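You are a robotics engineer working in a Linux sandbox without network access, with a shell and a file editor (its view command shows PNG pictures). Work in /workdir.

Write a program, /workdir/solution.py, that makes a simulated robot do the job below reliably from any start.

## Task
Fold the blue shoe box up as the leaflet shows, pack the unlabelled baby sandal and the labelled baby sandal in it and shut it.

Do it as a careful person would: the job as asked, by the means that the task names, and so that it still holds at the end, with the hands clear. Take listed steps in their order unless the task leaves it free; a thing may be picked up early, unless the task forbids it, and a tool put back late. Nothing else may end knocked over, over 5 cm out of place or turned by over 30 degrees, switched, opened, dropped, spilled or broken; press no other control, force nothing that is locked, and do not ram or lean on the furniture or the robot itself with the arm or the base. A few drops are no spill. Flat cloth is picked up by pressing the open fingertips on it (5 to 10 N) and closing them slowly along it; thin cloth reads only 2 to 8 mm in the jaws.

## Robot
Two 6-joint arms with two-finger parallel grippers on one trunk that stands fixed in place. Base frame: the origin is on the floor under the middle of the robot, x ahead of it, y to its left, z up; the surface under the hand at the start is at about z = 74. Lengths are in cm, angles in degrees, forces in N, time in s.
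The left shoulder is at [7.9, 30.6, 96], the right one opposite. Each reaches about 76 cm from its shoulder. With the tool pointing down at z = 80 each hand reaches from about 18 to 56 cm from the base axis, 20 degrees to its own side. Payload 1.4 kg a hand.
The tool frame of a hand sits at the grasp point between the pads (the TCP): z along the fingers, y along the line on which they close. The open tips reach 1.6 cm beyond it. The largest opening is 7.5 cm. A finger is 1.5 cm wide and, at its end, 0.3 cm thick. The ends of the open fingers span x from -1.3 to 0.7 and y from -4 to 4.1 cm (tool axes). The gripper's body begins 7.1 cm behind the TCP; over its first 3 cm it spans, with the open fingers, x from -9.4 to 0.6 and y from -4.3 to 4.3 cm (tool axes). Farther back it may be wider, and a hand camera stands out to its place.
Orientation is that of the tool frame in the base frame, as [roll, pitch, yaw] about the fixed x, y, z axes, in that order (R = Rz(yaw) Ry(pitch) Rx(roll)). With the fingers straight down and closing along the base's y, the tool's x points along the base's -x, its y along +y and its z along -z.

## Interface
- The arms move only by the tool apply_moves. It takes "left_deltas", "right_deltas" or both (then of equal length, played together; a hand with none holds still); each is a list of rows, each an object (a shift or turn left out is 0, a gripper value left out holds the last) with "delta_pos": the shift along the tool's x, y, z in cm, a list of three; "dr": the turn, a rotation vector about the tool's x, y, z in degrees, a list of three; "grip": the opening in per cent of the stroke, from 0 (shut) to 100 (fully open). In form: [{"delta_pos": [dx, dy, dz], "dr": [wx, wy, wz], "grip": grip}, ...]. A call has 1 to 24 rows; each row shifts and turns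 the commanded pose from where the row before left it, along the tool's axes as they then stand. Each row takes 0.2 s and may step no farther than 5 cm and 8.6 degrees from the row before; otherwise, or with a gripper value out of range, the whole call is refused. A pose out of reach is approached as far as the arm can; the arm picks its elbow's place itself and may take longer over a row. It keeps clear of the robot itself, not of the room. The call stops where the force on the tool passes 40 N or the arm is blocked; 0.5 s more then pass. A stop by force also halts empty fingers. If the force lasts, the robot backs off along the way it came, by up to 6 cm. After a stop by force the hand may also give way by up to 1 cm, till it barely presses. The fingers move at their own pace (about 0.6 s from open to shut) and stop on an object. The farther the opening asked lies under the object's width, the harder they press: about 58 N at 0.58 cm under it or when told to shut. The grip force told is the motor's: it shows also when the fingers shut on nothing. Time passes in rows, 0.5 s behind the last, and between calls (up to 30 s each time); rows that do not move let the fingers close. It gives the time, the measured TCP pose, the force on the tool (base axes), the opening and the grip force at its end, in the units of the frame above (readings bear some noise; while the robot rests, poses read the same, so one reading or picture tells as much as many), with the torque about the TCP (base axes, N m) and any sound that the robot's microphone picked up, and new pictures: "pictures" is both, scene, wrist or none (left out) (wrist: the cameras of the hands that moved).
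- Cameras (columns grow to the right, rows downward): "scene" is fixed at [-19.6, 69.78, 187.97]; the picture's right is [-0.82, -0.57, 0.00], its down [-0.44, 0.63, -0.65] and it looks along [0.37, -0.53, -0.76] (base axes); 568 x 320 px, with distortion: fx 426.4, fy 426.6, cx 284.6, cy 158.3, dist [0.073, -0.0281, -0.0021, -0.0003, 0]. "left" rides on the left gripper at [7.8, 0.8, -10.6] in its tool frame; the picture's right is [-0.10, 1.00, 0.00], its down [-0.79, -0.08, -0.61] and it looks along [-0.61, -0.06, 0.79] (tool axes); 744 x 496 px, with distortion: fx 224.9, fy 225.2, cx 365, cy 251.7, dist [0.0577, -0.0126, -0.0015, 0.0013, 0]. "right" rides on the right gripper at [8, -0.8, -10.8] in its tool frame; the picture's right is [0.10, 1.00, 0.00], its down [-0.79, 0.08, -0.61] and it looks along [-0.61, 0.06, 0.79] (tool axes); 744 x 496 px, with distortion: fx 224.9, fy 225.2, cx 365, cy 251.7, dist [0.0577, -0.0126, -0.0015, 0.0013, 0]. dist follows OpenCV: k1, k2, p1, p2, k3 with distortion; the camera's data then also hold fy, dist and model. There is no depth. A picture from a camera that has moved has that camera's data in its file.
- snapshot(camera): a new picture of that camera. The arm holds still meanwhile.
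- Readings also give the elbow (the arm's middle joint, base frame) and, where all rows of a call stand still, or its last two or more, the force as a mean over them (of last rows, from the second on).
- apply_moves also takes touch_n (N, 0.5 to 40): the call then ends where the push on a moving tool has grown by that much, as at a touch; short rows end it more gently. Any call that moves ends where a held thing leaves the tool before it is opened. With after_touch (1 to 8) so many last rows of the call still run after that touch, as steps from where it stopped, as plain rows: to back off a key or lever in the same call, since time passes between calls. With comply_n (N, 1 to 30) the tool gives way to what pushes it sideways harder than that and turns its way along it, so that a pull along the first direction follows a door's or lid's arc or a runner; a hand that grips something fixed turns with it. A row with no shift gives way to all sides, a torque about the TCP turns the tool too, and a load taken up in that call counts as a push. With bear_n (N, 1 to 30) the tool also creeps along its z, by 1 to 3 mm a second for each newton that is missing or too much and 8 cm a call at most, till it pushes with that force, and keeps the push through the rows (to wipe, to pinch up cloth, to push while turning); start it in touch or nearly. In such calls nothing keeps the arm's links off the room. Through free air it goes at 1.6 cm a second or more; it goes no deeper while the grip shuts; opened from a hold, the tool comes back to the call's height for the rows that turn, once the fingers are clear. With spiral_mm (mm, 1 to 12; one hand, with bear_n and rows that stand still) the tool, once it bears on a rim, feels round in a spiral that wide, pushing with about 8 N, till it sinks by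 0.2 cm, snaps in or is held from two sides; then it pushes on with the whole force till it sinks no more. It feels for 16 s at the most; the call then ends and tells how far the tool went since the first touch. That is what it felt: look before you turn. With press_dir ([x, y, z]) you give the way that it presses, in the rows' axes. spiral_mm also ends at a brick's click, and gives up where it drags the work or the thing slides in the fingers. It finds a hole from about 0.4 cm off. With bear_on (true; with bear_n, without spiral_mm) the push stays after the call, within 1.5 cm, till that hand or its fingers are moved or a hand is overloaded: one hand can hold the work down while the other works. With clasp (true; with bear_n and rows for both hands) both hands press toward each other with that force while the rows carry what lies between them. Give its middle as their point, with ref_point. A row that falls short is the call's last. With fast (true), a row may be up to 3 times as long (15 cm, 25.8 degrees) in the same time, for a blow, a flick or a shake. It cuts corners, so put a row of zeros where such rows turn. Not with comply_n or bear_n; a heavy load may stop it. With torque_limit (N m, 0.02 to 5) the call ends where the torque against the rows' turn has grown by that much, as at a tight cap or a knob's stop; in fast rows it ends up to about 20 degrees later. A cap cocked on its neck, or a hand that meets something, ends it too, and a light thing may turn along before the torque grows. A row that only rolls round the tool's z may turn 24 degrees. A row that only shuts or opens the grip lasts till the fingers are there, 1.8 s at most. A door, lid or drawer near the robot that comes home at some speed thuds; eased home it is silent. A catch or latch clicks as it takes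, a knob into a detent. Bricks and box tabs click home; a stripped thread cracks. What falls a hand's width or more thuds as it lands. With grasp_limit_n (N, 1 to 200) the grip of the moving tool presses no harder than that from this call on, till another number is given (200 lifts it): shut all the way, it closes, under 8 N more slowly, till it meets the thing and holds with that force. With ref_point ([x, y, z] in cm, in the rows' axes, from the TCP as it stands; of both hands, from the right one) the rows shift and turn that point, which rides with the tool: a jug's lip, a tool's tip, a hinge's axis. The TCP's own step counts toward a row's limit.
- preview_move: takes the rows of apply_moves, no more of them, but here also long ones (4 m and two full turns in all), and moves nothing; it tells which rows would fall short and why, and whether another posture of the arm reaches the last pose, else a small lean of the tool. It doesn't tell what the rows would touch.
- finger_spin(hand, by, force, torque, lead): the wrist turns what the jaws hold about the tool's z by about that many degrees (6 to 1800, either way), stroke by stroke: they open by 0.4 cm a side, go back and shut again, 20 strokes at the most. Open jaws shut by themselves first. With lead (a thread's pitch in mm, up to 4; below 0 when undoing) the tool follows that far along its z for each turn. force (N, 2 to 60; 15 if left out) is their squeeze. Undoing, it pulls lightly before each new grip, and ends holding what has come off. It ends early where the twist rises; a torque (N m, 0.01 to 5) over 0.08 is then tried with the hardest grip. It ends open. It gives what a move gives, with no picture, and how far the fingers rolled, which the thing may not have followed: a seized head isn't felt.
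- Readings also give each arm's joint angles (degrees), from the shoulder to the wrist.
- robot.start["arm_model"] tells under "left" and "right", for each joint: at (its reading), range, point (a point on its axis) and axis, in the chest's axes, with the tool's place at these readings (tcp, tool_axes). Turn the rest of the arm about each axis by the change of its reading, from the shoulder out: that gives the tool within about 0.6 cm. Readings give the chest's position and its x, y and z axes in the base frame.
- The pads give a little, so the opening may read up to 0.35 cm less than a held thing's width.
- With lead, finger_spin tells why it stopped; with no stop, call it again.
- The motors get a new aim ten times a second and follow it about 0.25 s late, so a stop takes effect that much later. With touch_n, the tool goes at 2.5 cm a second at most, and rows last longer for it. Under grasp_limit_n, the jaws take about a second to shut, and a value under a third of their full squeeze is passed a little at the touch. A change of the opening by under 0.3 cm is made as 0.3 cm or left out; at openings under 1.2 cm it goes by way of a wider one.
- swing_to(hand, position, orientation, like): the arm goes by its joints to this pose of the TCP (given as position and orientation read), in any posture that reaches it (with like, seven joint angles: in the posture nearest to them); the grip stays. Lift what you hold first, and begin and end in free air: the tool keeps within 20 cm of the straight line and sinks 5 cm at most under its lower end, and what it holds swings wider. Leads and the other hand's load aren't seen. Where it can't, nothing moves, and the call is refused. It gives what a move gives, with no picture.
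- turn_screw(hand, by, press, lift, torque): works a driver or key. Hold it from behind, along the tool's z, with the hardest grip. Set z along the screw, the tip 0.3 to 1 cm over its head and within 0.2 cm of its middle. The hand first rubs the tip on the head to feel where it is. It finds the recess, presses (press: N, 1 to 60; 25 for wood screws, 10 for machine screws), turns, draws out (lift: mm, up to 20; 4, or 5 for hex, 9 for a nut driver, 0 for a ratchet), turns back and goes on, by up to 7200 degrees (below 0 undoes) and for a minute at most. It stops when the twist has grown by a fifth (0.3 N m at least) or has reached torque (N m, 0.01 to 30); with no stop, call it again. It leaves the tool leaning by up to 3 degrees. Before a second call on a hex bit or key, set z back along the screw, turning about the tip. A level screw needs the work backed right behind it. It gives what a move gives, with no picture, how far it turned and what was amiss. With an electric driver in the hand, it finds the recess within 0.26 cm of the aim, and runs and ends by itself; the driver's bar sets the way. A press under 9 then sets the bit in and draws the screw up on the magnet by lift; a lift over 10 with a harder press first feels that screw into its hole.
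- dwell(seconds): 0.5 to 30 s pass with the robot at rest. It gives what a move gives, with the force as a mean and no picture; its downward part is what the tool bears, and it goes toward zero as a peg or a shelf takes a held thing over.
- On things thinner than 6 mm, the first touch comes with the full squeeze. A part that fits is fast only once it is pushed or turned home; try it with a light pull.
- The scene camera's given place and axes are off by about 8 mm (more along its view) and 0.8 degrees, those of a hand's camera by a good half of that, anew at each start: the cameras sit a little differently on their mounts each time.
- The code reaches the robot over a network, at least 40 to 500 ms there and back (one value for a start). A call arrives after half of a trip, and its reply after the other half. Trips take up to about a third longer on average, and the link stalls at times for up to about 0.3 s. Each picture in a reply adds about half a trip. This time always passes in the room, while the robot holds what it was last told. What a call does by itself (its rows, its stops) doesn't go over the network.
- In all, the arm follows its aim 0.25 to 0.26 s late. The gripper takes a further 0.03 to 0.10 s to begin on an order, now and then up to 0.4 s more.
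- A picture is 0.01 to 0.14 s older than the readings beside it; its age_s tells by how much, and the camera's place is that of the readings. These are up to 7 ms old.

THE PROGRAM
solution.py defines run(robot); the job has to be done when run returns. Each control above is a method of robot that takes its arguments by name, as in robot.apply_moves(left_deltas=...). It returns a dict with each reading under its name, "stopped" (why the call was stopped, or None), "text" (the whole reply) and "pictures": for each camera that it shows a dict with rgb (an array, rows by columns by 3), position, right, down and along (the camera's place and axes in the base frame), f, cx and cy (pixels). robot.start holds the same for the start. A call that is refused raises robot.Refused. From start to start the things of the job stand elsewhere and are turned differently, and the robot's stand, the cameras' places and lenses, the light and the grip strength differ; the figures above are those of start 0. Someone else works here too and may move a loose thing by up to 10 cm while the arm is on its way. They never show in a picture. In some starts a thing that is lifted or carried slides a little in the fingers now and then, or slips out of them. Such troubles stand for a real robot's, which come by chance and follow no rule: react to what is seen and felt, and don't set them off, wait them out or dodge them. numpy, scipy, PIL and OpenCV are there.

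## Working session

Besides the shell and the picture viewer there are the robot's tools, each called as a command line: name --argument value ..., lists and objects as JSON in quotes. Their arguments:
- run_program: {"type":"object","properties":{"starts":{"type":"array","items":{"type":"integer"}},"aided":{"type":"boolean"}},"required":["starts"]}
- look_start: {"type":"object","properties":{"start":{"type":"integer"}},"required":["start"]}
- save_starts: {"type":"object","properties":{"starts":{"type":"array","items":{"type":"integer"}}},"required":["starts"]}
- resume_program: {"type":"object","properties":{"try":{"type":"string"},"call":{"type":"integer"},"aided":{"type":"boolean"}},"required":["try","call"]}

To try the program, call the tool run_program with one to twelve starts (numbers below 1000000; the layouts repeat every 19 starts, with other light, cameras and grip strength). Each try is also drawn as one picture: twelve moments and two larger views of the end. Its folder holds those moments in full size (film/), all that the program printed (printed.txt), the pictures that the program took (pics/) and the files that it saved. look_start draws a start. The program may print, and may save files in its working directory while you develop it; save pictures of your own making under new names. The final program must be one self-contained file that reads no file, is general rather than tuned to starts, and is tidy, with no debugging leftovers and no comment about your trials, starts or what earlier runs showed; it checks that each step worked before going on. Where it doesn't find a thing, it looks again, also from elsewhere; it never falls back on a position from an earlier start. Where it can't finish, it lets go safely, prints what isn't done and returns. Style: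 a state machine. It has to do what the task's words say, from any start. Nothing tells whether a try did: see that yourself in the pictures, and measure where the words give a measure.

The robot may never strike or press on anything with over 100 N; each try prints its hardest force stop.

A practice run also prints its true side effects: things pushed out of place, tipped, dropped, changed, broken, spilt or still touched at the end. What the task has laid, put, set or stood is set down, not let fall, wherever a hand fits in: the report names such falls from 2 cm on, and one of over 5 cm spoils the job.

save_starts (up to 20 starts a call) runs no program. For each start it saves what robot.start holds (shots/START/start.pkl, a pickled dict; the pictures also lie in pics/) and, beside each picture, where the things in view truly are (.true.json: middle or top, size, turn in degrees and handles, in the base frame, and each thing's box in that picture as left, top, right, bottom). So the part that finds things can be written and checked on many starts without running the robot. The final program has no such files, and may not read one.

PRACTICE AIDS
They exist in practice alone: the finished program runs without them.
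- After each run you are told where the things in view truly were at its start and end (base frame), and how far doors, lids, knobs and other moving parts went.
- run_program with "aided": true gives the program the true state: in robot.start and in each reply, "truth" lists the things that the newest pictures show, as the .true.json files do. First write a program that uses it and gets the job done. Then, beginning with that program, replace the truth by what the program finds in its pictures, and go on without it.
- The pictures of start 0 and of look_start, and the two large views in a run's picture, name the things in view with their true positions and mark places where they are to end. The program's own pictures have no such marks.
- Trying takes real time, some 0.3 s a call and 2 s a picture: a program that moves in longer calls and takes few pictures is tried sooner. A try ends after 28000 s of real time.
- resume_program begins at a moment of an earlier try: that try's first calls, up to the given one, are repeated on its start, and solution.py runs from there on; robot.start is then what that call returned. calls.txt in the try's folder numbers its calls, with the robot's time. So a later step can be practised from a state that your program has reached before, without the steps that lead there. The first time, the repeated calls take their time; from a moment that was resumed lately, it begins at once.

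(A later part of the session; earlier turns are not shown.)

```bash
cd /workdir && cat s/h_job.py
```

```text
# ---------------------------------------------------------------- handling the sandals

SLOTS = (3.9, -3.0)  # where the sandals lie across the box, along its y
GRIP_HEIGHT, SHIFT, CARRY = 1.8, 5, 10.5  # fingertip heights: to take, to lay aside, to pack


def card_rims(place):
    """The outline of the flat blank at this place, on the table."""
    rims = np.vstack([panel.rim[::2] for panel in PANELS.values()])
    return (rims @ rot_z(place[2]).T)[:, :2] + place[:2]


def gap(a, b):
    return np.linalg.norm(a[:, None, :2] - b[:, :2], axis=2).min()


class Handling(Folding):
    """Finds, lifts and sets down the sandals."""

    def scout(self, hand):
        """Views of this hand's side of the table, and the sandals that they show there."""
        views, found = [], []
        for x, y in ((40, 42), (54, 40), (38, 54)):
            p = vec(x, y * SIDE[hand], self.level(21))
            self.arms.travel(hand, *upright(hand, p, 0, 8), height=self.level(14), grip=7.5, rest=2)
            views.append(self.view(hand))
            found += [sandal for sandal in see_sandals(views[-1], self.level(0))
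                      if sandal.p[1] * SIDE[hand] > 12 and sandal.area < 160
                      and max(abs(self.box.local(sandal.p))) > 9]
            if found and len(views) > 1:
                break
        return views, sorted(found, key=lambda sandal: abs(sandal.area - 82))

    def hand_heading(self, hand, sandal):
        """The heading along a sandal that needs the least roll of the wrist."""
        return outward(hand, sandal.p) + wrap(sandal.heading - outward(hand, sandal.p), 180)

    def above(self, hand, sandal, height):
        return upright(hand, sandal.p + UP * height, self.hand_heading(hand, sandal))

    def lift(self, hand, sandal, height):
        """Looks at a sandal till it lies under the hand, takes it and raises it."""
        arms = self.arms
        for _ in range(4):
            arms.travel(hand, *self.above(hand, sandal, 12.5), height=self.level(12), grip=7.5, rest=2)
            seen = see_sandals(self.view(hand), self.level(0))
            require(seen, 'a sandal is not where it was')
            before, sandal = sandal, min(seen, key=lambda s: np.linalg.norm(s.p - sandal.p))
            self.note('sandal %s %.0f a%.0f' % (sandal.p.round(1), sandal.heading, sandal.area), hand, sandals=True)
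            if (np.linalg.norm(sandal.p - before.p) < 2
                    and abs(wrap(sandal.heading - before.heading, 180)) < 20):
                break
        p, R = self.above(hand, sandal, GRIP_HEIGHT)
        p = p + UP * max(4 * abs(R[2, 1]) - 1, 0)
        arms.travel(hand, *backed(hand, p, R, 8)[0])
        arms.follow(hand, backed(hand, p, R, 6, 4.5, 3, 1.5, 0.5, 0), rest=2)
        self.note('around', hand, sandals=True)
        require(arms.at(hand)[2] < p[2] + 1.8, 'the fingers landed on a sandal')
        arms.jaws(hand, 0, grasp_limit_n=25)
        self.taken = hand, p, R
        arms.follow(hand, raised(hand, p, R, *sweep(1, height - GRIP_HEIGHT, 2.5)))
        self.note('lifted', hand, sandals=True)
        require(arms.width[hand] > 2, 'the jaws missed a sandal')

    def set_down(self, hand, p, R):
        """Lowers the sandal till it rests, and lets go."""
        arms = self.arms
        stops = raised(hand, p, R, *sweep(max(arms.at(hand)[2] - p[2], 2), 2, 2), 1, 0.4, 0)
        arms.follow(hand, stops + [(p, R, -2 * UP)], rest=2)
        self.note('down', hand, sandals=True)
        if arms.at(hand)[2] > p[2] + 3.2:
            arms.follow(hand, stops[::-1])
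            raise Trouble('a sandal meets something on its way down')
        arms.jaws(hand, 6.4, grasp_limit_n=200)
        self.taken = None
        arms.follow(hand, backed(hand, p, R, 1, 3, 6, 9, 11), rest=2)

    def in_the_way(self, sandal, margin=0):
        """Whether a sandal lies where the blank will slide or the hands will fold."""
        start = self.box.place
        path = np.vstack([card_rims(start + (WORK_PLACE - start) * part) for part in (0, 0.3, 0.7)])
        work = np.vstack([card_rims(WORK_PLACE), card_rims(WORK_PLACE - (0, 8, 0))[:, :2][
            abs(card_rims(WORK_PLACE)[:, 0] - WORK_PLACE[0]) < 8.5]])
        return gap(sandal.spine(), path) < 3 + margin or gap(sandal.spine(), work) < 6.5 + margin

    def free_spot(self, hand, views):
        """A place for a sandal on bare table, out of the way and within easy reach."""
        footprint = np.mgrid[-8:9:2, -6:7:2, 0:1].reshape(3, -1).T
        spots = [Sandal(vec(x, y * SIDE[hand], self.level(0)), heading, 0)
                 for x in range(36, 65, 2) for y in range(26, 60, 2) for heading in (0, 90)]
        spots.sort(key=lambda spot: np.linalg.norm(spot.p - shoulder(hand)) + spot.heading / 20)
        bare = [cv2.dilate((view.table | view.green).astype(np.uint8), np.ones((9, 9)))
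                for view in views]
        for spot in spots:
            points = spot.p + footprint @ rot_z(spot.heading).T
            seen = np.max([view.at(mask, points[None]) for view, mask in zip(views, bare)], 0)
            if seen.mean() > 0.97 and not self.in_the_way(spot, 1):
                return spot
        raise Trouble('there is no room to lay a sandal aside')

    def lay_aside(self, hand):
        """Moves the sandal on this side out of the way, if it is in it."""
        for _ in range(4):
            views, sandals = self.scout(hand)
            self.note('scouted %s' % [(s.p.round(1), round(s.heading)) for s in sandals], hand, sandals=True)
            if not sandals or not self.in_the_way(sandals[0]):
                self.go_home(hand)
                return
            spot = self.free_spot(hand, views)
            self.lift(hand, sandals[0], SHIFT)
            self.arms.line(hand, *self.above(hand, spot, SHIFT))
            self.set_down(hand, *self.above(hand, spot, GRIP_HEIGHT))
        raise Trouble('a sandal stays in the way')

    def contents(self):
        """Looks into the box: which slots are filled, and a sandal in it that lies amiss."""
        self.hover('right', 0, 0, 15, 90)
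        view = self.look('right')
        green = cv2.morphologyEx(view.green.astype(np.uint8), cv2.MORPH_CLOSE, np.ones((9, 9)))
        shares = [view.at(green, np.array([[self.box.at(x, y + dy, 3.5) for x in range(-4, 5)
                                            for dy in (0, np.sign(y))]])).mean() for y in SLOTS]
        inside = [sandal for sandal in see_sandals(view, self.level(0))
                  if max(abs(self.box.local(sandal.p))) < 9]
        amiss = [sandal for sandal in inside if sandal.area < 105
                 and (abs(self.box.local(sandal.p)[1]) < 1.6
                      or abs(wrap(sandal.heading - self.box.yaw, 180)) > 25)]
        self.note('contents %s %s' % (np.round(shares, 2).tolist(), [(self.box.local(s.p).round(1), round(s.heading - self.box.yaw), round(s.area)) for s in inside]), 'right', sandals=True)
        return [share > 0.55 for share in shares], amiss

    def stow(self, hand, sandal, slot):
        """Carries a sandal past the raised lid and sets it down in the box."""
        arms, box = self.arms, self.box
        self.lift(hand, sandal, CARRY)
        if hand == 'left':
            for y in (33, 3):
                arms.line(hand, *upright(hand, vec(35, y, self.level(CARRY)), -90))
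        arms.line(hand, *upright(hand, box.at(0, slot, CARRY), box.yaw), rest=2)
        self.look(hand)
        require(arms.width[hand] > 2, 'a sandal slipped out of the jaws')
        self.set_down(hand, *upright(hand, box.at(0, slot, GRIP_HEIGHT + CARD), box.yaw))
        self.go_home(hand)


# ---------------------------------------------------------------- the state machine

class State(Enum):
    """Each state is worked by the method of Job that bears its name."""
    SEARCH = 'finding the blank'
    CALIBRATE = 'calibrating the arms'
    LAY_OUT = 'laying the blank out'
    FAR_SIDE = 'folding the far side up'
    NEAR_SIDE = 'folding the near side up'
    EARS = 'turning the ears in'
    FRONT = 'folding and locking the front wall'
    BACK = 'folding the back wall up'
    WINGS = 'folding the wings of the lid'
    FLAP = 'folding the flap of the lid'
    PACK = 'packing the sandals'
    SHUT = 'shutting the lid'
    DONE = 'done'


class Job(Handling):
    """The states; each checks its result and gives the state that follows."""

    def search(self):
        for hand in SIDE:
            self.arms.swing(hand, HOME[hand], DOWN)
        self.locate(range(-180, 180, 6))
        if abs(self.box.yaw) > 90:
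            x, y, yaw = self.box.place
            self.arms.mirror()
            self.calibration = Calibration(self.arms)
            self.box.put((x, -y, wrap(180 - yaw)))
        return State.CALIBRATE

    def calibrate(self):
        self.survey()
        return State.LAY_OUT

    def lay_out(self):
        for hand in SIDE:
            self.lay_aside(hand)
        self.overview()
        self.go_home('right')
        self.place_blank((0.8, 1.3, 2.2))
        self.survey()
        return State.FAR_SIDE

    def loosen_far_side(self):
        """Holds the far side down and pries the rest of the blank up."""
        self.hold(FAR_HOLD)
        self.look_at(NEAR_PRY)
        self.pry(NEAR_PRY)
        self.release()

    def loosen_near_side(self):
        """Holds the near side down, clear of the table's edge, and lifts the far side."""
        standing = self.box.angles['far side']
        self.take(FAR_SIDE, {})
        self.drag(FAR_SIDE, INLAND_PLACE)
        self.hold(NEAR_HOLD)
        self.box.put(INLAND_PLACE)
        self.bend(FAR_SIDE, [{'near side': a, 'far side': standing - a * 0.66}
                             for a in sweep(0, 46, 4)], flat='near side')
        self.lift_hold()
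        self.arms.line('left', self.box.at(-12, 24, 9), self.arms.axes('left'))
        self.go_home('left')
        self.drag(FAR_SIDE, WORK_PLACE)
        self.leave(FAR_SIDE)
        self.go_home('right')

    def fold_side(self, name, loosen):
        hold, stroke = RAISING[name]
        self.place_blank()
        if self.box.angles[name] < 4:
            loosen()
            self.box.angles[name] = 10
            self.save('ajar_' + name.split()[0])
        self.hold(hold)
        for _ in range(4):
            self.look_at(stroke, {name: range(0, 121, 15)})
            angle = self.box.angles[name]
            if angle > 80:
                self.box.angles.update({ear: -11 for ear in PANELS if PANELS[ear].parent == name})
                self.release()
                return
            require(angle >= 4, 'the %s lies flat again' % name)
            self.crease(stroke, max(angle, 9))
        raise Trouble('the %s does not stay up' % name)

    def far_side(self):
        self.fold_side('far side', self.loosen_far_side)
        return State.NEAR_SIDE

    def near_side(self):
        self.fold_side('near side', self.loosen_near_side)
        return State.EARS

    def ears(self):
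        self.place_blank()
        self.hold(EAR_HOLD, 14)
        for _ in range(3):
            for pinch in EARS:
                name, side = pinch.panel, PANELS[pinch.panel].parent
                if self.box.angles[name] < 68:
                    turns = sweep(max(self.box.angles[name], 15), 147, 6)
                    leans = np.interp(turns, (15, 50), (88 + pinch.way % 90, 88))
                    self.swing_by(pinch, [{name: a, side: b} for a, b in zip(turns, leans)],
                                  back=abs(turns - 90).argmin())
            self.overview({pinch.panel: (-10, 15, 40, 65, 85, 105) for pinch in EARS})
            if all(self.box.angles[pinch.panel] >= 68 for pinch in EARS):
                self.release()
                return State.FRONT
        raise Trouble('an ear does not stay in')

    def front(self):
        self.place_blank()
        self.hold(FRONT_HOLD)
        self.look_at(FRONT_PRY)
        self.pry(FRONT_PRY)
        self.look_at(FRONT_PRY, {'wall top': (0, 10, 20)})
        require(self.box.angles['wall top'] > 5, 'the inner wall lies flat again')
        self.save('ajar_front')
        self.roll_front()
        self.save('rolled')
        clicks = 0
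        for _ in range(3):
            clicks += self.lock_front()
            if clicks >= 2:
                break
        self.withdraw('right')
        require(clicks >= 2, 'the tabs of the inner wall did not click')
        self.box.angles.update({name: 90 for name in HINGES if 'front' in name or 'side' in name
                                or name in ('wall top', 'inner wall')})
        self.release()
        return State.BACK

    def back(self):
        """Tips the tray so that the flap can be taken, and swings the back wall up by it."""
        arms, box = self.arms, self.box
        self.turn_tray(39.5, -12.5, -6, 20)
        poses = [self.grasp(FLAP, {'base': 0, 'back wall': a, 'lid': a / 12, 'flap': -a / 12})
                 for a in sweep(24, 90, 6)]
        arms.travel('left', *backed('left', *poses[0], 8)[0], height=self.level(14), grip=7.5)
        arms.follow('left', backed('left', *poses[0], 6, 4, 2, 0, -1), rest=1)
        self.turn_tray(39.5, -12.5, -6)
        self.pinch(FLAP, poses[0])
        arms.follow('left', poses)
        box.angles['back wall'] = 25
        arms.wait(10)
        self.note('back up', 'left')
        arms.follow('left', poses[1:][::-1])
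        self.withdraw('left')
        self.look_at_lid({'back wall': range(2, 60, 6)})
        require(box.angles['back wall'] > 15, 'the back wall lies flat again')
        return State.WINGS

    def wings(self):
        for _ in range(3):
            self.arms.travel('left', BEHIND_LID, DOWN)
            self.turn_tray(41.5, -17, 22, 20)
            for pinch in WINGS:
                if self.box.angles[pinch.panel] < 78:
                    turns = sweep(max(self.box.angles[pinch.panel], 0), 147, 6)
                    self.swing_by(pinch, [{pinch.panel: a} for a in turns],
                                  back=abs(turns - 87).argmin(), clear=10)
                    self.arms.travel('left', BEHIND_LID, DOWN)
            self.turn_tray(39.5, -12.5, -20)
            self.look_at_lid({pinch.panel: range(0, 106, 15) for pinch in WINGS})
            if all(self.box.angles[pinch.panel] >= 78 for pinch in WINGS):
                return State.FLAP
        raise Trouble('a wing does not stay up')

    def flap(self):
        self.turn_tray(39.5, -12.5, -20)
        start = max(self.box.angles['flap'], 0)
        states = [{'flap': start, 'back wall': a} for a in sweep(self.box.angles['back wall'], 50, 6)]
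        states += [{'flap': a, 'back wall': 50 - a / 7} for a in sweep(start, 120, 6)]
        self.arms.travel('left', BEHIND_LID, DOWN)
        self.swing_by(FLAP, states, back=-9, seconds=3)
        self.box.angles['back wall'] = states[0]['back wall']
        self.look_at_lid({'flap': range(0, 106, 15)})
        require(self.box.angles['flap'] > 50, 'the flap does not stay folded')
        self.go_home('left')
        self.turn_tray(*PACK_PLACE)
        self.leave_front()
        return State.PACK

    def pack(self):
        hands = sorted(SIDE, key=self.arms.real)
        for _ in range(6):
            filled, amiss = self.contents()
            if all(filled) and not amiss:
                return State.SHUT
            if amiss:
                self.stow('right', amiss[0], SLOTS[0])
                continue
            self.go_home('right')
            for hand in hands[::-1] if any(filled) else hands:
                sandals = self.scout(hand)[1]
                if sandals:
                    self.stow(hand, sandals[0], SLOTS[filled.index(False)])
                    break
                self.go_home(hand)
            else:
                raise Trouble('a sandal is nowhere to be seen')
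        raise Trouble('the sandals do not lie in the box')

    def shut(self):
        arms, box = self.arms, self.box
        self.look_at_lid({'back wall': range(14, 91, 6)})
        self.go_home('left')
        self.hover('right', 0, -10, 14, 90, 10, grip=4)
        self.look('right')
        fence, heel = box.axes @ facing(90, 45), TIP + vec(-0.7, 0, 0)
        arms.follow('right', [(box.at(0, y, z), fence) for y, z in ((-13, 11), (-11.5, 4), (-9.3, 3.5))],
                    heel)
        self.lower_lid()
        self.tuck_flap(fence, heel)
        self.press_lid(4)
        box.angles.update({name: 90 for name in HINGES if name != 'base'})
        self.go_home('left')
        self.hover('right', -6, -8, 17, 50, 10)
        self.look('right', {'lid': range(30, 91, 10)})
        self.go_home('right')
        require(box.angles['lid'] > 86, 'the lid does not stay shut')
        return State.DONE

    def let_go(self):
        """Sets down what is carried and takes the hands clear, the one that holds the box last."""
        holder = 'left' if self.held else 'right'
        failures = Trouble, self.arms.robot.Refused
        if self.taken and self.arms.width[self.taken[0]] > 2:
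            hand, p, R = self.taken
            with suppress(*failures):
                self.arms.travel(hand, *backed(hand, p, R, 9)[0], height=self.clearance())
                self.set_down(hand, p, R)
        for hand in (OTHER[holder], holder):
            with suppress(*failures):
                if hand == 'right' and self.tray is not None:
                    self.turn_tray(*self.tray[:3])
            with suppress(*failures):
                self.withdraw(hand)
            with suppress(*failures):
                self.go_home(hand)
        self.held = self.tray = self.taken = None
        self.box.angles['base'] = 0

    def work(self, state):
        """Goes from state to state; one that fails is begun anew after a fresh look."""
        failures, lost = Counter(), False
        while state is not State.DONE:
            try:
                self.save(state, lost)
                if lost and state is not State.SEARCH:
                    self.locate(range(-72, 73, 6))
                state, lost = getattr(self, state.name.lower())(), False
            except (Trouble, self.arms.robot.Refused) as trouble:
                print('%s: %s' % (state.value, trouble))
                self.note('TROUBLE %s: %s' % (state.name, trouble))
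                self.let_go()
                failures[state], lost = failures[state] + 1, True
                if failures[state] > 6:
                    left = list(State)[list(State).index(state):-1]
                    print('Not done: ' + ', '.join(step.value for step in left))
                    return
        print('The sandals are packed and the box is shut.')


def run(robot):
    Job(robot).work(State.SEARCH)
```

```bash
cd /workdir && cat s/g_fold.py
```

```text
# ---------------------------------------------------------------- folding card

class Folding(Workplace):
    """The ways in which the hands hold, slide and fold the card."""

    def hold(self, hold, force=22):
        self.hover('left', hold.x, hold.y, 9, *hold[2:], grip=0)
        self.look('left')
        p = self.box.at(hold.x, hold.y, CARD)
        self.held = p, self.pose('left', p, *hold[2:])
        self.arms.follow('left', landing(*self.held, force), rest=2)
        self.note('held', 'left')
        require(np.linalg.norm(self.arms.at('left') - p) < 2.5, 'the fingers missed the card')

    def lift_hold(self):
        p, R = self.held
        self.arms.follow('left', [(p, R, -4 * UP)] + raised('left', p, R, 0, 2, 5))
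        self.held = None

    def release(self):
        """Takes the free hand away, then the one that holds."""
        self.go_home('right')
        self.lift_hold()
        self.go_home('left')

    def slide(self, goal):
        """Drags the blank to a place with the fingertips of both hands."""
        arms, box, start = self.arms, self.box, self.box.place
        spots = {'left': vec(-2, 22, CARD), 'right': vec(-2, -13.5, CARD)}

        def stop(hand, part, force=None):
            x, y, yaw = start + (goal - start) * part
            p = vec(x, y, box.origin[2]) + rot_z(yaw) @ spots[hand]
            return p, within_reach(hand, p, facing(-85 * SIDE[hand], 5), margin=14), force

        for hand in reversed(SIDE):
            p, R, _ = stop(hand, 0)
            arms.travel(hand, p + 3 * UP, R, height=self.clearance(), grip=0)
        ways = {hand: stop(hand, 1)[0] - stop(hand, 0)[0] for hand in SIDE}
        pulls = {hand: 3 * way / max(np.linalg.norm(way), 1) for hand, way in ways.items()}
        parts = sweep(0, 1, 1.2 / max(*map(np.linalg.norm, ways.values()), 1))
        plan = [(0, 0, 0), (0, 3, 0), (0, 5, 0), (0, 5, 0)] + [(part, 5, 1) for part in parts]
        arms.play({hand: [arms.order(hand, TIP, *stop(hand, part, pull * pulls[hand] - press * UP))
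                          for part, press, pull in plan] for hand in SIDE}, rest=2)
        lifts = {hand: (arms.at(hand), arms.axes(hand)) for hand in SIDE}
        arms.play({hand: [arms.order(hand, TIP, p, R, -3 * UP)]
                   + [arms.order(hand, TIP, p + z * UP, R) for z in (0, 1.5, 4, 8, 11)]
                   for hand, (p, R) in lifts.items()})
        near, far = lifts['right'][0], lifts['left'][0]
        box.yaw = bearing(far - near) - 90
        box.origin[:2] = (near - box.axes @ spots['right'])[:2]
        self.go_home('left')

    def place_blank(self, tolerance=(1.8, 2.5, 4.5)):
        """Slides the blank to where it is folded, unless it lies there."""
        for _ in range(6):
            if np.all(abs(self.box.place - WORK_PLACE) < tolerance):
                return
            self.slide(WORK_PLACE + 0.2 * (WORK_PLACE - self.box.place))
            try:
                self.overview()
                self.go_home('right')
            except Trouble:
                self.locate(range(-60, 61, 6))
        raise Trouble('the blank does not slide to where it can be folded')

    def arc(self, stroke):
        """The point on the hinge, the way from it at any angle, and the tool axes at any lean."""
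        box, out = self.box, self.box.axes @ stroke.out
        return (box.at(*stroke.hinge, CARD), lambda angle: vec(*cos_sin(angle)) @ [out, UP],
                lambda back: box.axes @ stroke.axes(back))

    def look_at(self, stroke, scans=None):
        hinge, way, leaning = self.arc(stroke)
        above = hinge + way(0) * (stroke.length - 2) + 11 * UP
        self.arms.travel('right', above, within_reach('right', above, leaning(0)),
                         height=self.level(9), grip=7.5, rest=2)
        self.look('right', scans)

    def touch_down(self, stroke, R):
        """Sets the finger on the table beside the edge; gives its depth and the force to bear."""
        arms, hand, pad = self.arms, 'right', stroke.pad()
        hinge, way, _ = self.arc(stroke)
        start = hinge + way(0) * (stroke.length + 1.2)
        arms.travel(hand, start + 6 * UP, R, pad, grip=7.5)
        arms.follow(hand, landing(start, R, 6), pad, rest=2)
        sunk = (start - arms.at(hand, pad))[2]
        return UP * min(sunk, 0.9), UP * (-3.5 if sunk < 0.9 else 0)

    def pry(self, stroke, top=37):
        """Carries an edge up on a finger by friction and back, which leaves a crease ajar."""
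        arms, hand, pad, length = self.arms, 'right', stroke.pad(), stroke.length
        hinge, way, leaning = self.arc(stroke)
        depth, bear = self.touch_down(stroke, leaning(8))
        to_hold = self.held[0] - hinge - way(0) * length
        aside = way(0) - to_hold / (to_hold @ way(0))

        def stop(angle, force, gap=0, bear=0):
            return (hinge - depth + way(angle) * (length + gap),
                    leaning(np.interp(angle, (0, 6, 37), (8, 18, -5))),
                    bear + (aside - way(angle)) * force)

        arms.follow(hand, [stop(0, force, gap, bear) for gap, force in
                           ((1, 0), (0.4, 1.5), (0, 3), (0, 4.5), (0, 5.5))], pad, rest=2)
        self.note('pushed %.2f' % depth[2], hand, pad)
        for angles in ((0, 1, 2, 4, 6, 9, 12), sweep(15, top, 3)):
            arms.follow(hand, [stop(a, np.interp(a, (12, top), (5.5, 4))) for a in angles], pad)
            self.note('pried', hand, pad)
            carried = np.linalg.norm(arms.at(hand, pad) + depth - hinge) > length - 2.5
            if not carried:
                break
        else:
            arms.wait(2)
            arms.follow(hand, [stop(a, 2 + 2 * a / top) for a in sweep(top - 3, 4, 4)], pad)
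            angles = [3]
        arms.follow(hand, [stop(angles[-1], 1), stop(angles[-1], 0, 2), stop(angles[-1], 0, 3)], pad)
        arms.line(hand, arms.at(hand) + 7 * UP, leaning(8))

    def crease(self, stroke, first):
        """Gets behind a panel that is ajar and folds it far over, so that it stays upright."""
        arms, hand, length, pad = self.arms, 'right', stroke.length, stroke.pad(3)
        hinge, way, leaning = self.arc(stroke)
        R, middle = leaning(5), max(first - 15, 60)

        def behind(angle):
            return hinge + way(angle) * (length - 2.2)

        if first < 60:
            depth, _ = self.touch_down(stroke, R)

            def under(angle):
                return hinge - depth + way(angle) * length - UP * min(2.2, angle / 22 + 0.6)

            arms.follow(hand, [(under(9) + way(0) * 1.2, R), (under(first) + way(0) * 0.5, R)]
                        + [(under(a), R, -way(0) * np.interp(a, (9, 18, 40, 70), (3, 6.5, 6.5, 3.5)))
                           for a in sweep(first, middle - 5, 5)], stroke.pad())
        else:
            arms.travel(hand, behind(middle) + way(0) * 3, R, pad, height=self.level(10), grip=3)
        self.note('half', hand, stroke.pad())
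        arms.follow(hand, [(behind(a), R, way(a + 90) * 3.5) for a in sweep(middle, 140, 9)]
                    + [(behind(143), R, -way(0) * push * 0.4 - UP * push) for push in (6, 9, 12.5)],
                    pad, grip=3)
        arms.wait(10)
        self.note('creased', hand, pad)
        arms.follow(hand, [(behind(140), R, -UP * 5)]
                    + [(behind(a), R) for a in (135, 120, 105, 90, 72)]
                    + [(behind(72) + UP * z, R) for z in (2, 5)], pad)

    def grasp(self, pinch, angles, flat=None):
        """Place and axes of the tool on the pinched panel at these hinge angles."""
        p, R = self.box.on_panel(pinch.panel, pinch.x, pinch.y, angles, flat)
        return p, R @ pinch.axes

    def pinch(self, pinch, pose):
        self.arms.follow(pinch.hand, [pose], grip=0, rest=4)
        self.note('pinched', pinch.hand)
        require(0.07 < self.arms.width[pinch.hand] < 0.9, 'the jaws missed the ' + pinch.panel)

    def take(self, pinch, state, clear=8):
        """Looks at a panel from this far off and pinches it, in the tool axes of a state."""
        arms, hand = self.arms, pinch.hand
        arms.travel(hand, *backed(hand, *self.grasp(pinch, state), clear)[0],
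                    height=self.level(10), grip=pinch.opening, rest=2)
        self.look(hand)
        pose = self.grasp(pinch, state)
        arms.follow(hand, backed(hand, self.grasp(pinch, {})[0], pose[1], *sweep(clear - 2, 0, 2)),
                    rest=1)
        self.pinch(pinch, pose)

    def bend(self, pinch, states, back=0, seconds=10, flat=None):
        """Takes the hinges through the states by a pinched panel, and back to one of them."""
        poses = [self.grasp(pinch, state, flat) for state in states]
        self.arms.follow(pinch.hand, poses)
        self.arms.wait(seconds)
        self.note('bent', pinch.hand)
        self.arms.follow(pinch.hand, poses[back:][::-1])
        self.box.angles.update(states[back])

    def drag(self, pinch, goal):
        """Slides the blank to a place by a pinched panel."""
        start, stops = self.box.place, []
        for part in sweep(0, 1, 0.15):
            self.box.put(start + (goal - start) * part)
            stops.append(self.grasp(pinch, {}))
        self.arms.follow(pinch.hand, stops, rest=2)

    def leave(self, pinch, clear=8):
        stops = backed(pinch.hand, *self.grasp(pinch, {}), 0, 0, 0, *sweep(2, clear - 1, 3))
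        self.arms.follow(pinch.hand, stops, grip=4)

    def swing_by(self, pinch, states, back, clear=8, seconds=10):
        self.take(pinch, states[0], clear)
        self.bend(pinch, states, back, seconds)
        self.leave(pinch, clear)

    def roll_front(self):
        """Folds the inner wall over the ears, one finger inside and one outside the front wall."""
        arms, box = self.arms, self.box

        def stop(y, finger, front, over, lean, ahead, up):
            state = {'front wall': front, 'wall top': over * 0.7, 'inner wall': over * 0.3}
            p, R = box.on_panel('inner wall', -1, y, state)
            axes = box.axes @ facing(0, 0, lean)
            return p - R[:, 2] * 0.15 - axes @ finger, axes, box.axes @ vec(0, ahead, up)

        wedge = vec(0, 0.7, -1.3)
        R = box.axes @ facing(0, 0, 38)
        p = box.at(-1, -23.6, 0.1)
        arms.travel('right', p + 6 * UP, R, height=self.level(9), grip=0)
        arms.follow('right', [(p + z * UP, R) for z in (4, 2.4, 1.4, 0.7, 0.3, 0, 0)]
                    + [stop(-22.8, wedge, *row) for row in (
                        (0, 12, 38, 1.5, 0), (3, 19, 38, 2, 1), (7, 26, 38, 2.2, 1.5),
                        (12, 32, 38, 2.4, 1.6), (18, 35, 36, 2.4, 1.2), (26, 35, 33, 2.2, 0.7),
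                        (35, 35, 30, 2.2, 0.3))], rest=1)
        self.note('lifted', 'right')
        for opening, *row in (
                (2, 48, 35, 24, 2, 0), (4, 60, 35, 20, 2, -0.3), (6, 72, 35, 16, 2, -0.5),
                (7.5, 82, 35, 14, 2.2, -0.8), (7.5, 87, 43, 14, 3, -2), (7.5, 87, 55, 14, 2.5, -3.5),
                (7.5, 87, 68, 14, 2, -4), (7.5, 87, 80, 14, 1.8, -4.2), (7.5, 87, 92, 14, 1.5, -4.5),
                (6.8, 87, 104, 13, 1.5, -4.5), (5.8, 87, 116, 10, 1.5, -4.5), (5, 88, 128, 6, 1.5, -4),
                (4.2, 88, 140, 2, 1.5, -3.5), (3.2, 89, 152, 0, 1.5, -3)):
            arms.follow('right', [stop(-20.7, vec(0, opening / 2, 0), *row)], grip=opening, rest=1)
            self.note('roll %d %d' % tuple(row[:2]), 'right', TIP + vec(0, opening / 2, 0), every=3)

    def lock_front(self):
        """Pinches the inner wall while the palm presses on its top; gives the clicks heard."""
        arms, box, clicks = self.arms, self.box, 0
        for opening, limit, *rows in (
                (3, 200, (-1, 3, 0, 1), (-5.5, 3.5, -20, 0)),
                (1.5, 200, (-5.5, 3.5, -20, 0), (-5.5, 3.5, -20, 0), (-5.5, 2.7, -20, 0),
                 (-5.5, 2, -20, 2), (-5.5, 1.7, -20, 8), (-5.5, 1.7, -20, 14)),
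                (0, 40, (-5.5, 1.7, -20, 14)), (0, 6, (-5.5, 1.7, -20, 24)),
                (2, 200, (-5.5, 1.7, -20, 24)),
                (3, 200, (-5.5, 1.7, -20, 10), (-5.5, 3, -20, 0))):
            arms.follow('right', [(box.at(x, -8.75, z), box.axes @ facing(0, tilt),
                                   box.axes @ vec(0, 1.5, -press)) for x, z, tilt, press in rows],
                        grip=opening, grasp_limit_n=limit, rest=3)
            clicks += arms.heard('click')
            self.note('lock', 'right')
        return clicks

    def on_front(self):
        p, R = self.grasp(FRONT, {'front wall': 90})
        return p + R[:, 1] * 0.3, R

    def take_front(self):
        """Grips the tray by its front wall."""
        arms = self.arms
        if self.tray is None:
            arms.travel('right', *backed('right', *self.on_front(), 8)[0], height=self.level(11),
                        grip=5, rest=2)
            self.look('right')
            arms.follow('right', backed('right', *self.on_front(), 6, 4, 2, 0), rest=1)
            arms.jaws('right', 0)
            require(0.4 < arms.width['right'] < 1.3, 'the jaws missed the front wall')
            self.tray = np.r_[self.box.place, 0]

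    def turn_tray(self, x, y, yaw, tip=0):
        """Slides the tray to a place by its front wall, tips it forward and bears on it."""
        self.take_front()
        box, start, goal, stops = self.box, self.tray, vec(x, y, yaw, tip), []
        for part in sweep(0, 1, 1 / max(*abs(goal - start) / vec(2, 2, 4, 4), 1)):
            *box.origin[:2], box.yaw, box.angles['base'] = start + (goal - start) * part
            stops.append(self.on_front())
        self.tray = goal
        self.arms.follow('right', stops + [(*stops[-1], -UP * push) for push in (2, 5, 8)], rest=1)
        self.note('turned', 'right')
        require(self.arms.width['right'] > 0.4, 'the front wall slipped out of the jaws')

    def leave_front(self):
        self.box.put(self.tray[:3])
        self.box.angles['base'], self.tray = 0, None
        self.arms.follow('right', [self.on_front()])
        self.withdraw('right')

    def look_at_lid(self, scans=None):
        self.hover('left', -13, 21, max(self.box.top() + 4, 19), 0, 10)
        self.look('left', scans)

    def on_lid(self, back, lid, along, push, pull=0):
        """A stop for the left fingers on the lid's outer face, or behind its end while it is low."""
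        box, angles = self.box, {'back wall': back, 'lid': lid}
        R = box.axes @ facing(0, 0, -25)
        p, axes = box.on_panel('lid', -4, 15.72 + along, angles)
        p = p - axes[:, 2] * 0.3
        if back + lid < 81:
            p = box.on_panel('lid', -4, 32.98, angles)[0] + R @ vec(0, 1.2, 3)
        return p, within_reach('left', p, R), axes[:, 2] * push - box.axes[:, 1] * pull

    def lower_lid(self):
        """Swings the back wall up and the lid over, till the flap hangs before the front wall."""
        arms, box = self.arms, self.box
        back, lid = box.angles['back wall'], box.angles['lid']
        p, R, _ = self.on_lid(back, lid, 14.3, 0)
        starts = [p + box.axes @ vec(0, y, z) for y, z in ((4, 9), (3, 4), (2, 0))]
        starts = [(start, within_reach('left', start, R)) for start in starts]
        arms.travel('left', *starts[0], height=self.clearance(), grip=0)
        arms.follow('left', starts + [self.on_lid(a, lid, 14.3, 0.7) for a in sweep(back, 90, 6)]
                    + [self.on_lid(90, a, np.interp(a, (lid, lid + 30), (14.3, 11)), 1)
                       for a in sweep(lid, 60, 6)], rest=1)
        self.note('lowered', 'left')

    def tuck_flap(self, fence, heel):
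        """The right fingers push the flap in behind the front wall while the left lower the lid."""
        arms, box = self.arms, self.box

        def on_flap(lid, flap, push):
            p, R = box.on_panel('flap', 0, 36.4, {'back wall': 90, 'lid': lid, 'flap': flap})
            return p - R[:, 2] * 0.1, fence, R[:, 2] * push

        arms.follow('right', [(box.at(0, y, z), fence) for y, z in
                              ((-12, 4), (-14, 9), (-15, 15), (-13, 18))] + [on_flap(56, 52, 0)], heel)
        rows = ((58, 65, 1), (59, 75, 2), (60, 84, 2.5), (62, 93, 3), (64, 101, 3), (66, 107, 3),
                (68, 109, 3), (70, 110, 3), (72, 109, 3), (74, 108, 3), (76, 107, 3), (76, 107, 3))
        arms.play({'left': [arms.order('left', TIP, *self.on_lid(90, lid, 11, 1 + push / 2, push / 2))
                            for lid, _, push in rows],
                   'right': [arms.order('right', heel, *on_flap(*row)) for row in rows]}, rest=2)
        self.note('tucked', 'right', heel)
        arms.play({'left': [arms.order('left', TIP, *self.on_lid(90, 78, 11, 2))] * 2,
                   'right': [arms.order('right', heel, *on_flap(76, 95, 0)),
                             arms.order('right', heel, box.at(0, -13, 11), fence)]})

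    def press_lid(self, force):
        """Presses the lid down with the left fingers and lifts them off."""
        self.arms.follow('left', [self.on_lid(90, lid, 11, push) for lid, push in
                                  ((80, 2.5), (83, 3), (86, 3), (88, 3), (89, force))], rest=3)
        self.arms.wait(5)
        self.note('pressed', 'left')
        self.arms.follow('left', backed('left', *self.on_lid(90, 90, 11, 0)[:2], 0, 2, 6, 12))
```

```bash
cd /workdir && cat s/a_math.py s/b_arms.py
```

```text
"""Folds the blue shoe box up, packs the two baby sandals in it and shuts it.

Lengths are in cm, angles in degrees, forces in N. The box frame lies in the middle of
the base, with y toward the lid and x toward the side that is farther from the robot.
"""
from collections import Counter
from contextlib import suppress
from enum import Enum
from typing import NamedTuple

import cv2
import numpy as np
from scipy.optimize import least_squares
from scipy.spatial.transform import Rotation


class Trouble(Exception):
    """A step did not work."""


def require(condition, complaint):
    if not condition:
        raise Trouble(complaint)


# ---------------------------------------------------------------- vectors and turns

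def vec(*parts):
    return np.array(parts, float)


def unit(v):
    return np.asarray(v, float) / np.linalg.norm(v)


def cos_sin(angle):
    return np.cos(np.radians(angle)), np.sin(np.radians(angle))


def rot_x(angle):
    c, s = cos_sin(angle)
    return np.array([[1, 0, 0], [0, c, -s], [0, s, c]])


def rot_y(angle):
    c, s = cos_sin(angle)
    return np.array([[c, 0, s], [0, 1, 0], [-s, 0, c]])


def rot_z(angle):
    c, s = cos_sin(angle)
    return np.array([[c, -s, 0], [s, c, 0], [0, 0, 1]])


def from_rotvec(turn):
    return cv2.Rodrigues(np.radians(turn))[0]


def to_rotvec(R):
    return np.degrees(Rotation.from_matrix(R).as_rotvec())


def bearing(v):
    return np.degrees(np.arctan2(v[1], v[0]))


def wrap(angle, period=360):
    return (angle + period / 2) % period - period / 2


def sweep(first, last, step):
    """Evenly spaced values from first to last, at most one step apart."""
    return np.linspace(first, last, int(abs(last - first) / step) + 2)


UP = vec(0, 0, 1)
DOWN = np.diag([-1.0, 1.0, -1.0])


def facing(heading, tilt=0, lean=0):
    """Tool pointing down with its body toward the heading and its camera opposite.

    A tilt takes the fingertips toward the heading, a lean to the left of it.
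    """
    return rot_z(heading) @ rot_y(-tilt) @ rot_x(lean) @ DOWN


# ---------------------------------------------------------------- arm kinematics

SIDE = {'left': 1, 'right': -1}
OTHER = {'left': 'right', 'right': 'left'}
UPPER_ARM, FOREARM, WRIST_LINK = 26.4, vec(24.5, 0, 6), 7.4
FOREARM_RISE = np.degrees(np.arctan2(FOREARM[2], FOREARM[0]))
WRIST_TO_TCP = vec(4.4, 0, 16.63)
JOINT_MIN = vec(-148, -88, FOREARM_RISE + 12, -88, -88, -118)
JOINT_MAX = vec(148, 118, 175, 88, 88, 118)
JOINT_STIFFNESS = vec(80, 80, 80, 10, 10, 10)  # N m per radian
TIP = vec(0, 0, 1.6)


def shoulder(hand):
    return vec(6, 30 * SIDE[hand], 96)


def forward(hand, q):
    """TCP position and tool axes at the joint angles q."""
    R = rot_z(q[0])
    p = shoulder(hand) + 2 * R[:, 0]
    R = R @ rot_y(q[1])
    p = p + UPPER_ARM * R[:, 2]
    R = R @ rot_y(q[2] - 90)
    p = p + R @ FOREARM
    R = R @ rot_y(q[3] - 90)
    p = p - WRIST_LINK * R[:, 2]
    R = R @ rot_x(q[4]) @ rot_z(q[5]) @ DOWN
    return p + R @ WRIST_TO_TCP, R


def inverse(hand, p, R):
    """Joint angles for a TCP pose; a pose out of reach gives a straight elbow."""
    wrist = p - R @ WRIST_TO_TCP - shoulder(hand)
    swing = bearing(wrist)
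    M = rot_z(-swing) @ R @ DOWN
    pitch = bearing((M[2, 2], M[0, 2]))
    c, s = cos_sin(pitch)
    out, up = np.hypot(*wrist[:2]) - 2 + WRIST_LINK * s, wrist[2] + WRIST_LINK * c
    fore = np.linalg.norm(FOREARM)
    cosine = (out ** 2 + up ** 2 - UPPER_ARM ** 2 - fore ** 2) / (2 * UPPER_ARM * fore)
    bend = np.degrees(np.arccos(np.clip(cosine, -1, 1)))
    c, s = cos_sin(bend)
    lift = bearing((up, out)) - bearing((UPPER_ARM + fore * c, fore * s))
    elbow = bend + FOREARM_RISE
    return vec(swing, lift, elbow, pitch + 180 - lift - elbow,
               np.degrees(np.arcsin(np.clip(-M[1, 2], -1, 1))), bearing((M[1, 1], M[1, 0])))


def joint_margin(q):
    return min((q - JOINT_MIN).min(), (JOINT_MAX - q).min())


def joint_give(hand, q, point, force):
    """How far the soft joints yield when this tool point exerts the force."""
    def place(angles):
        p, R = forward(hand, angles)
        return (p + R @ point) / 100
    jacobian = np.array([place(q + 1e-3 * e) - place(q) for e in np.eye(6)]) / np.radians(1e-3)
    return np.degrees(jacobian @ force / JOINT_STIFFNESS)


def within_reach(hand, p, R, point=TIP, margin=8):
    """The tool axes, tilted away from the shoulder as far as the arm needs to get there."""
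    axis = unit(np.cross(p - shoulder(hand), UP))
    for tilt in range(0, 50, 2):
        tilted = from_rotvec(axis * tilt) @ R
        q = inverse(hand, p - tilted @ point, tilted)
        if q[2] > JOINT_MIN[2] + margin and q[3] < JOINT_MAX[3] - margin:
            break
    return tilted


def outward(hand, p):
    """The heading that needs no roll of the wrist at p."""
    return bearing(p - shoulder(hand))


# ---------------------------------------------------------------- moving the arms

FLIP = np.diag([1.0, -1.0, 1.0])


def read_pose(reply, hand):
    turn = Rotation.from_euler('xyz', reply[hand + '_orientation'], degrees=True)
    return vec(*reply[hand + '_position']), turn.as_matrix()


def euler(R):
    return Rotation.from_matrix(R).as_euler('xyz', degrees=True).tolist()


def blend(a, b, part):
    """The pose that lies this part of the way from a to b."""
    return a[0] + (b[0] - a[0]) * part, a[1] @ from_rotvec(to_rotvec(a[1].T @ b[1]) * part)


def rows_between(a, b, step=4.8, turn=8.4):
    return int(max(np.linalg.norm(b[0] - a[0]) / step,
                   np.linalg.norm(to_rotvec(a[1].T @ b[1])) / turn)) + 1


class Arms:
    """Moves the hands in true poses, which differ from the readings by joint offsets.

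    With `mirrored` set, left and right change places in all that goes in or out.
    """

    def __init__(self, robot):
        self.robot, self.mirrored = robot, False
        self.offset = {hand: np.zeros(6) for hand in SIDE}
        self.take(robot.start)
        self.sent = dict(self.read)

    def mirror(self):
        self.mirrored = True
        self.take(self.reply)
        self.sent = {hand: self.reflect(self.sent[OTHER[hand]]) for hand in SIDE}

    def real(self, hand):
        return OTHER[hand] if self.mirrored else hand

    def reflect(self, pose):
        return (FLIP @ pose[0], FLIP @ pose[1] @ FLIP) if self.mirrored else pose

    def take(self, reply):
        self.reply = reply
        self.read = {h: self.reflect(read_pose(reply, self.real(h))) for h in SIDE}
        self.width = {h: reply[self.real(h) + '_width'] for h in SIDE}

    def joints(self, hand):
        return inverse(hand, *self.read[hand])

    def true_pose(self, hand, pose):
        return forward(hand, inverse(hand, *pose) + self.offset[hand])

    def at(self, hand, point=TIP):
        p, R = self.true_pose(hand, self.read[hand])
        return p + R @ point

    def axes(self, hand):
        return self.true_pose(hand, self.read[hand])[1]

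    def order(self, hand, point, p, R, force=None):
        """The pose to ask for so that the tool point rests at p and exerts the force."""
        q = inverse(hand, p - R @ point, R)
        if force is not None:
            q = q + joint_give(hand, q, point, force)
        q = q - self.offset[hand]
        require(joint_margin(q) >= 0, 'the %s hand cannot reach its goal' % self.real(hand))
        return forward(hand, q)

    def swing(self, hand, p, R):
        pose = self.order(hand, TIP, p, R)
        p, R = self.reflect(pose)
        self.take(self.robot.swing_to(hand=self.real(hand), position=p.tolist(),
                                      orientation=euler(R)))
        self.sent[hand] = pose

    def play(self, paths, grip=None, rest=0, **options):
        """Sends the hands through equally long lists of poses.

        grip is an opening in cm, or a list with one for each pose.
        """
        poses = {hand: [self.sent[hand]] for hand in paths}
        openings, grips = {}, iter([] if grip is None else np.ravel(grip))
        for goals in zip(*paths.values()):
            legs = {hand: (poses[hand][-1], goal) for hand, goal in zip(paths, goals)}
            count = max(rows_between(*leg) for leg in legs.values())
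            openings[min(map(len, poses.values())) - 1] = next(grips, None)
            for hand, leg in legs.items():
                poses[hand] += [blend(*leg, (i + 1) / count) for i in range(count)]
        rows = {}
        for hand, chain in poses.items():
            chain = [self.reflect(pose) for pose in chain + chain[-1:] * rest]
            steps = [{'delta_pos': (a[1].T @ (b[0] - a[0])).tolist(),
                      'dr': to_rotvec(a[1].T @ b[1]).tolist()} for a, b in zip(chain, chain[1:])]
            for i, opening in openings.items():
                if opening is not None:
                    steps[i]['grip'] = min(opening / 7.5, 1) * 100
            rows[self.real(hand) + '_deltas'] = steps
        for i in range(0, len(steps), 24):
            self.take(self.robot.apply_moves(**{k: v[i:i + 24] for k, v in rows.items()},
                                             **options))
            if self.reply['stopped'] or any('reach' in key for key in self.reply):
                self.sent.update({hand: self.read[hand] for hand in paths})
                raise Trouble('a move ended early: %s' % (self.reply['stopped'] or 'out of reach'))
        self.sent.update({hand: chain[-1] for hand, chain in poses.items()})

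    def follow(self, hand, stops, point=TIP, **options):
        """Takes a tool point through stops of (place, axes) or (place, axes, force)."""
        self.play({hand: [self.order(hand, point, *stop) for stop in stops]}, **options)

    def line(self, hand, p, R, point=TIP, force=None, step=3.0, **options):
        start, goal = self.sent[hand], self.order(hand, point, p, R, force)
        count = rows_between(start, goal, step, 7)
        self.play({hand: [blend(start, goal, (i + 1) / count) for i in range(count)]},
                         **options)

    def travel(self, hand, p, R, point=TIP, height=0, **options):
        """Goes to p by the joints, with the fingertips at least this high on the way."""
        start, goal = self.sent[hand], self.order(hand, point, p, R)
        marks = [inverse(hand, *start)]
        for pose in (start, goal):
            tip = pose[0] + pose[1] @ TIP
            if tip[2] < height:
                tip[2] = height
                lifted = within_reach(hand, tip, pose[1], margin=2)
                marks.append(inverse(hand, tip - lifted @ TIP, lifted))
        marks.append(inverse(hand, *goal))
        path = []
        for a, b in zip(marks, marks[1:]):
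            count = max(rows_between(forward(hand, a), forward(hand, b), 4.3, 7.5),
                        int(abs(b - a).max() / 8) + 1)
            path += [forward(hand, a + (b - a) * (i + 1) / count) for i in range(count)]
        self.play({hand: path}, **options)

    def jaws(self, hand, opening, **options):
        self.play({hand: [self.sent[hand]]}, grip=opening, rest=2, **options)

    def heard(self, sound):
        return self.reply.get('heard', '').count(sound)

    def wait(self, seconds):
        self.take(self.robot.dwell(seconds=seconds))

    def picture(self, name):
        """A new picture of a hand's camera or of the scene, with its camera."""
        real = self.real(name) if name in SIDE else name
        shot = self.robot.snapshot(camera=real)['pictures'][real]
        return self.seen(shot)

    def seen(self, shot):
        camera = Camera.of(shot)
        if self.mirrored:
            return np.ascontiguousarray(shot['rgb'][:, ::-1]), camera.mirrored()
        return shot['rgb'], camera
```

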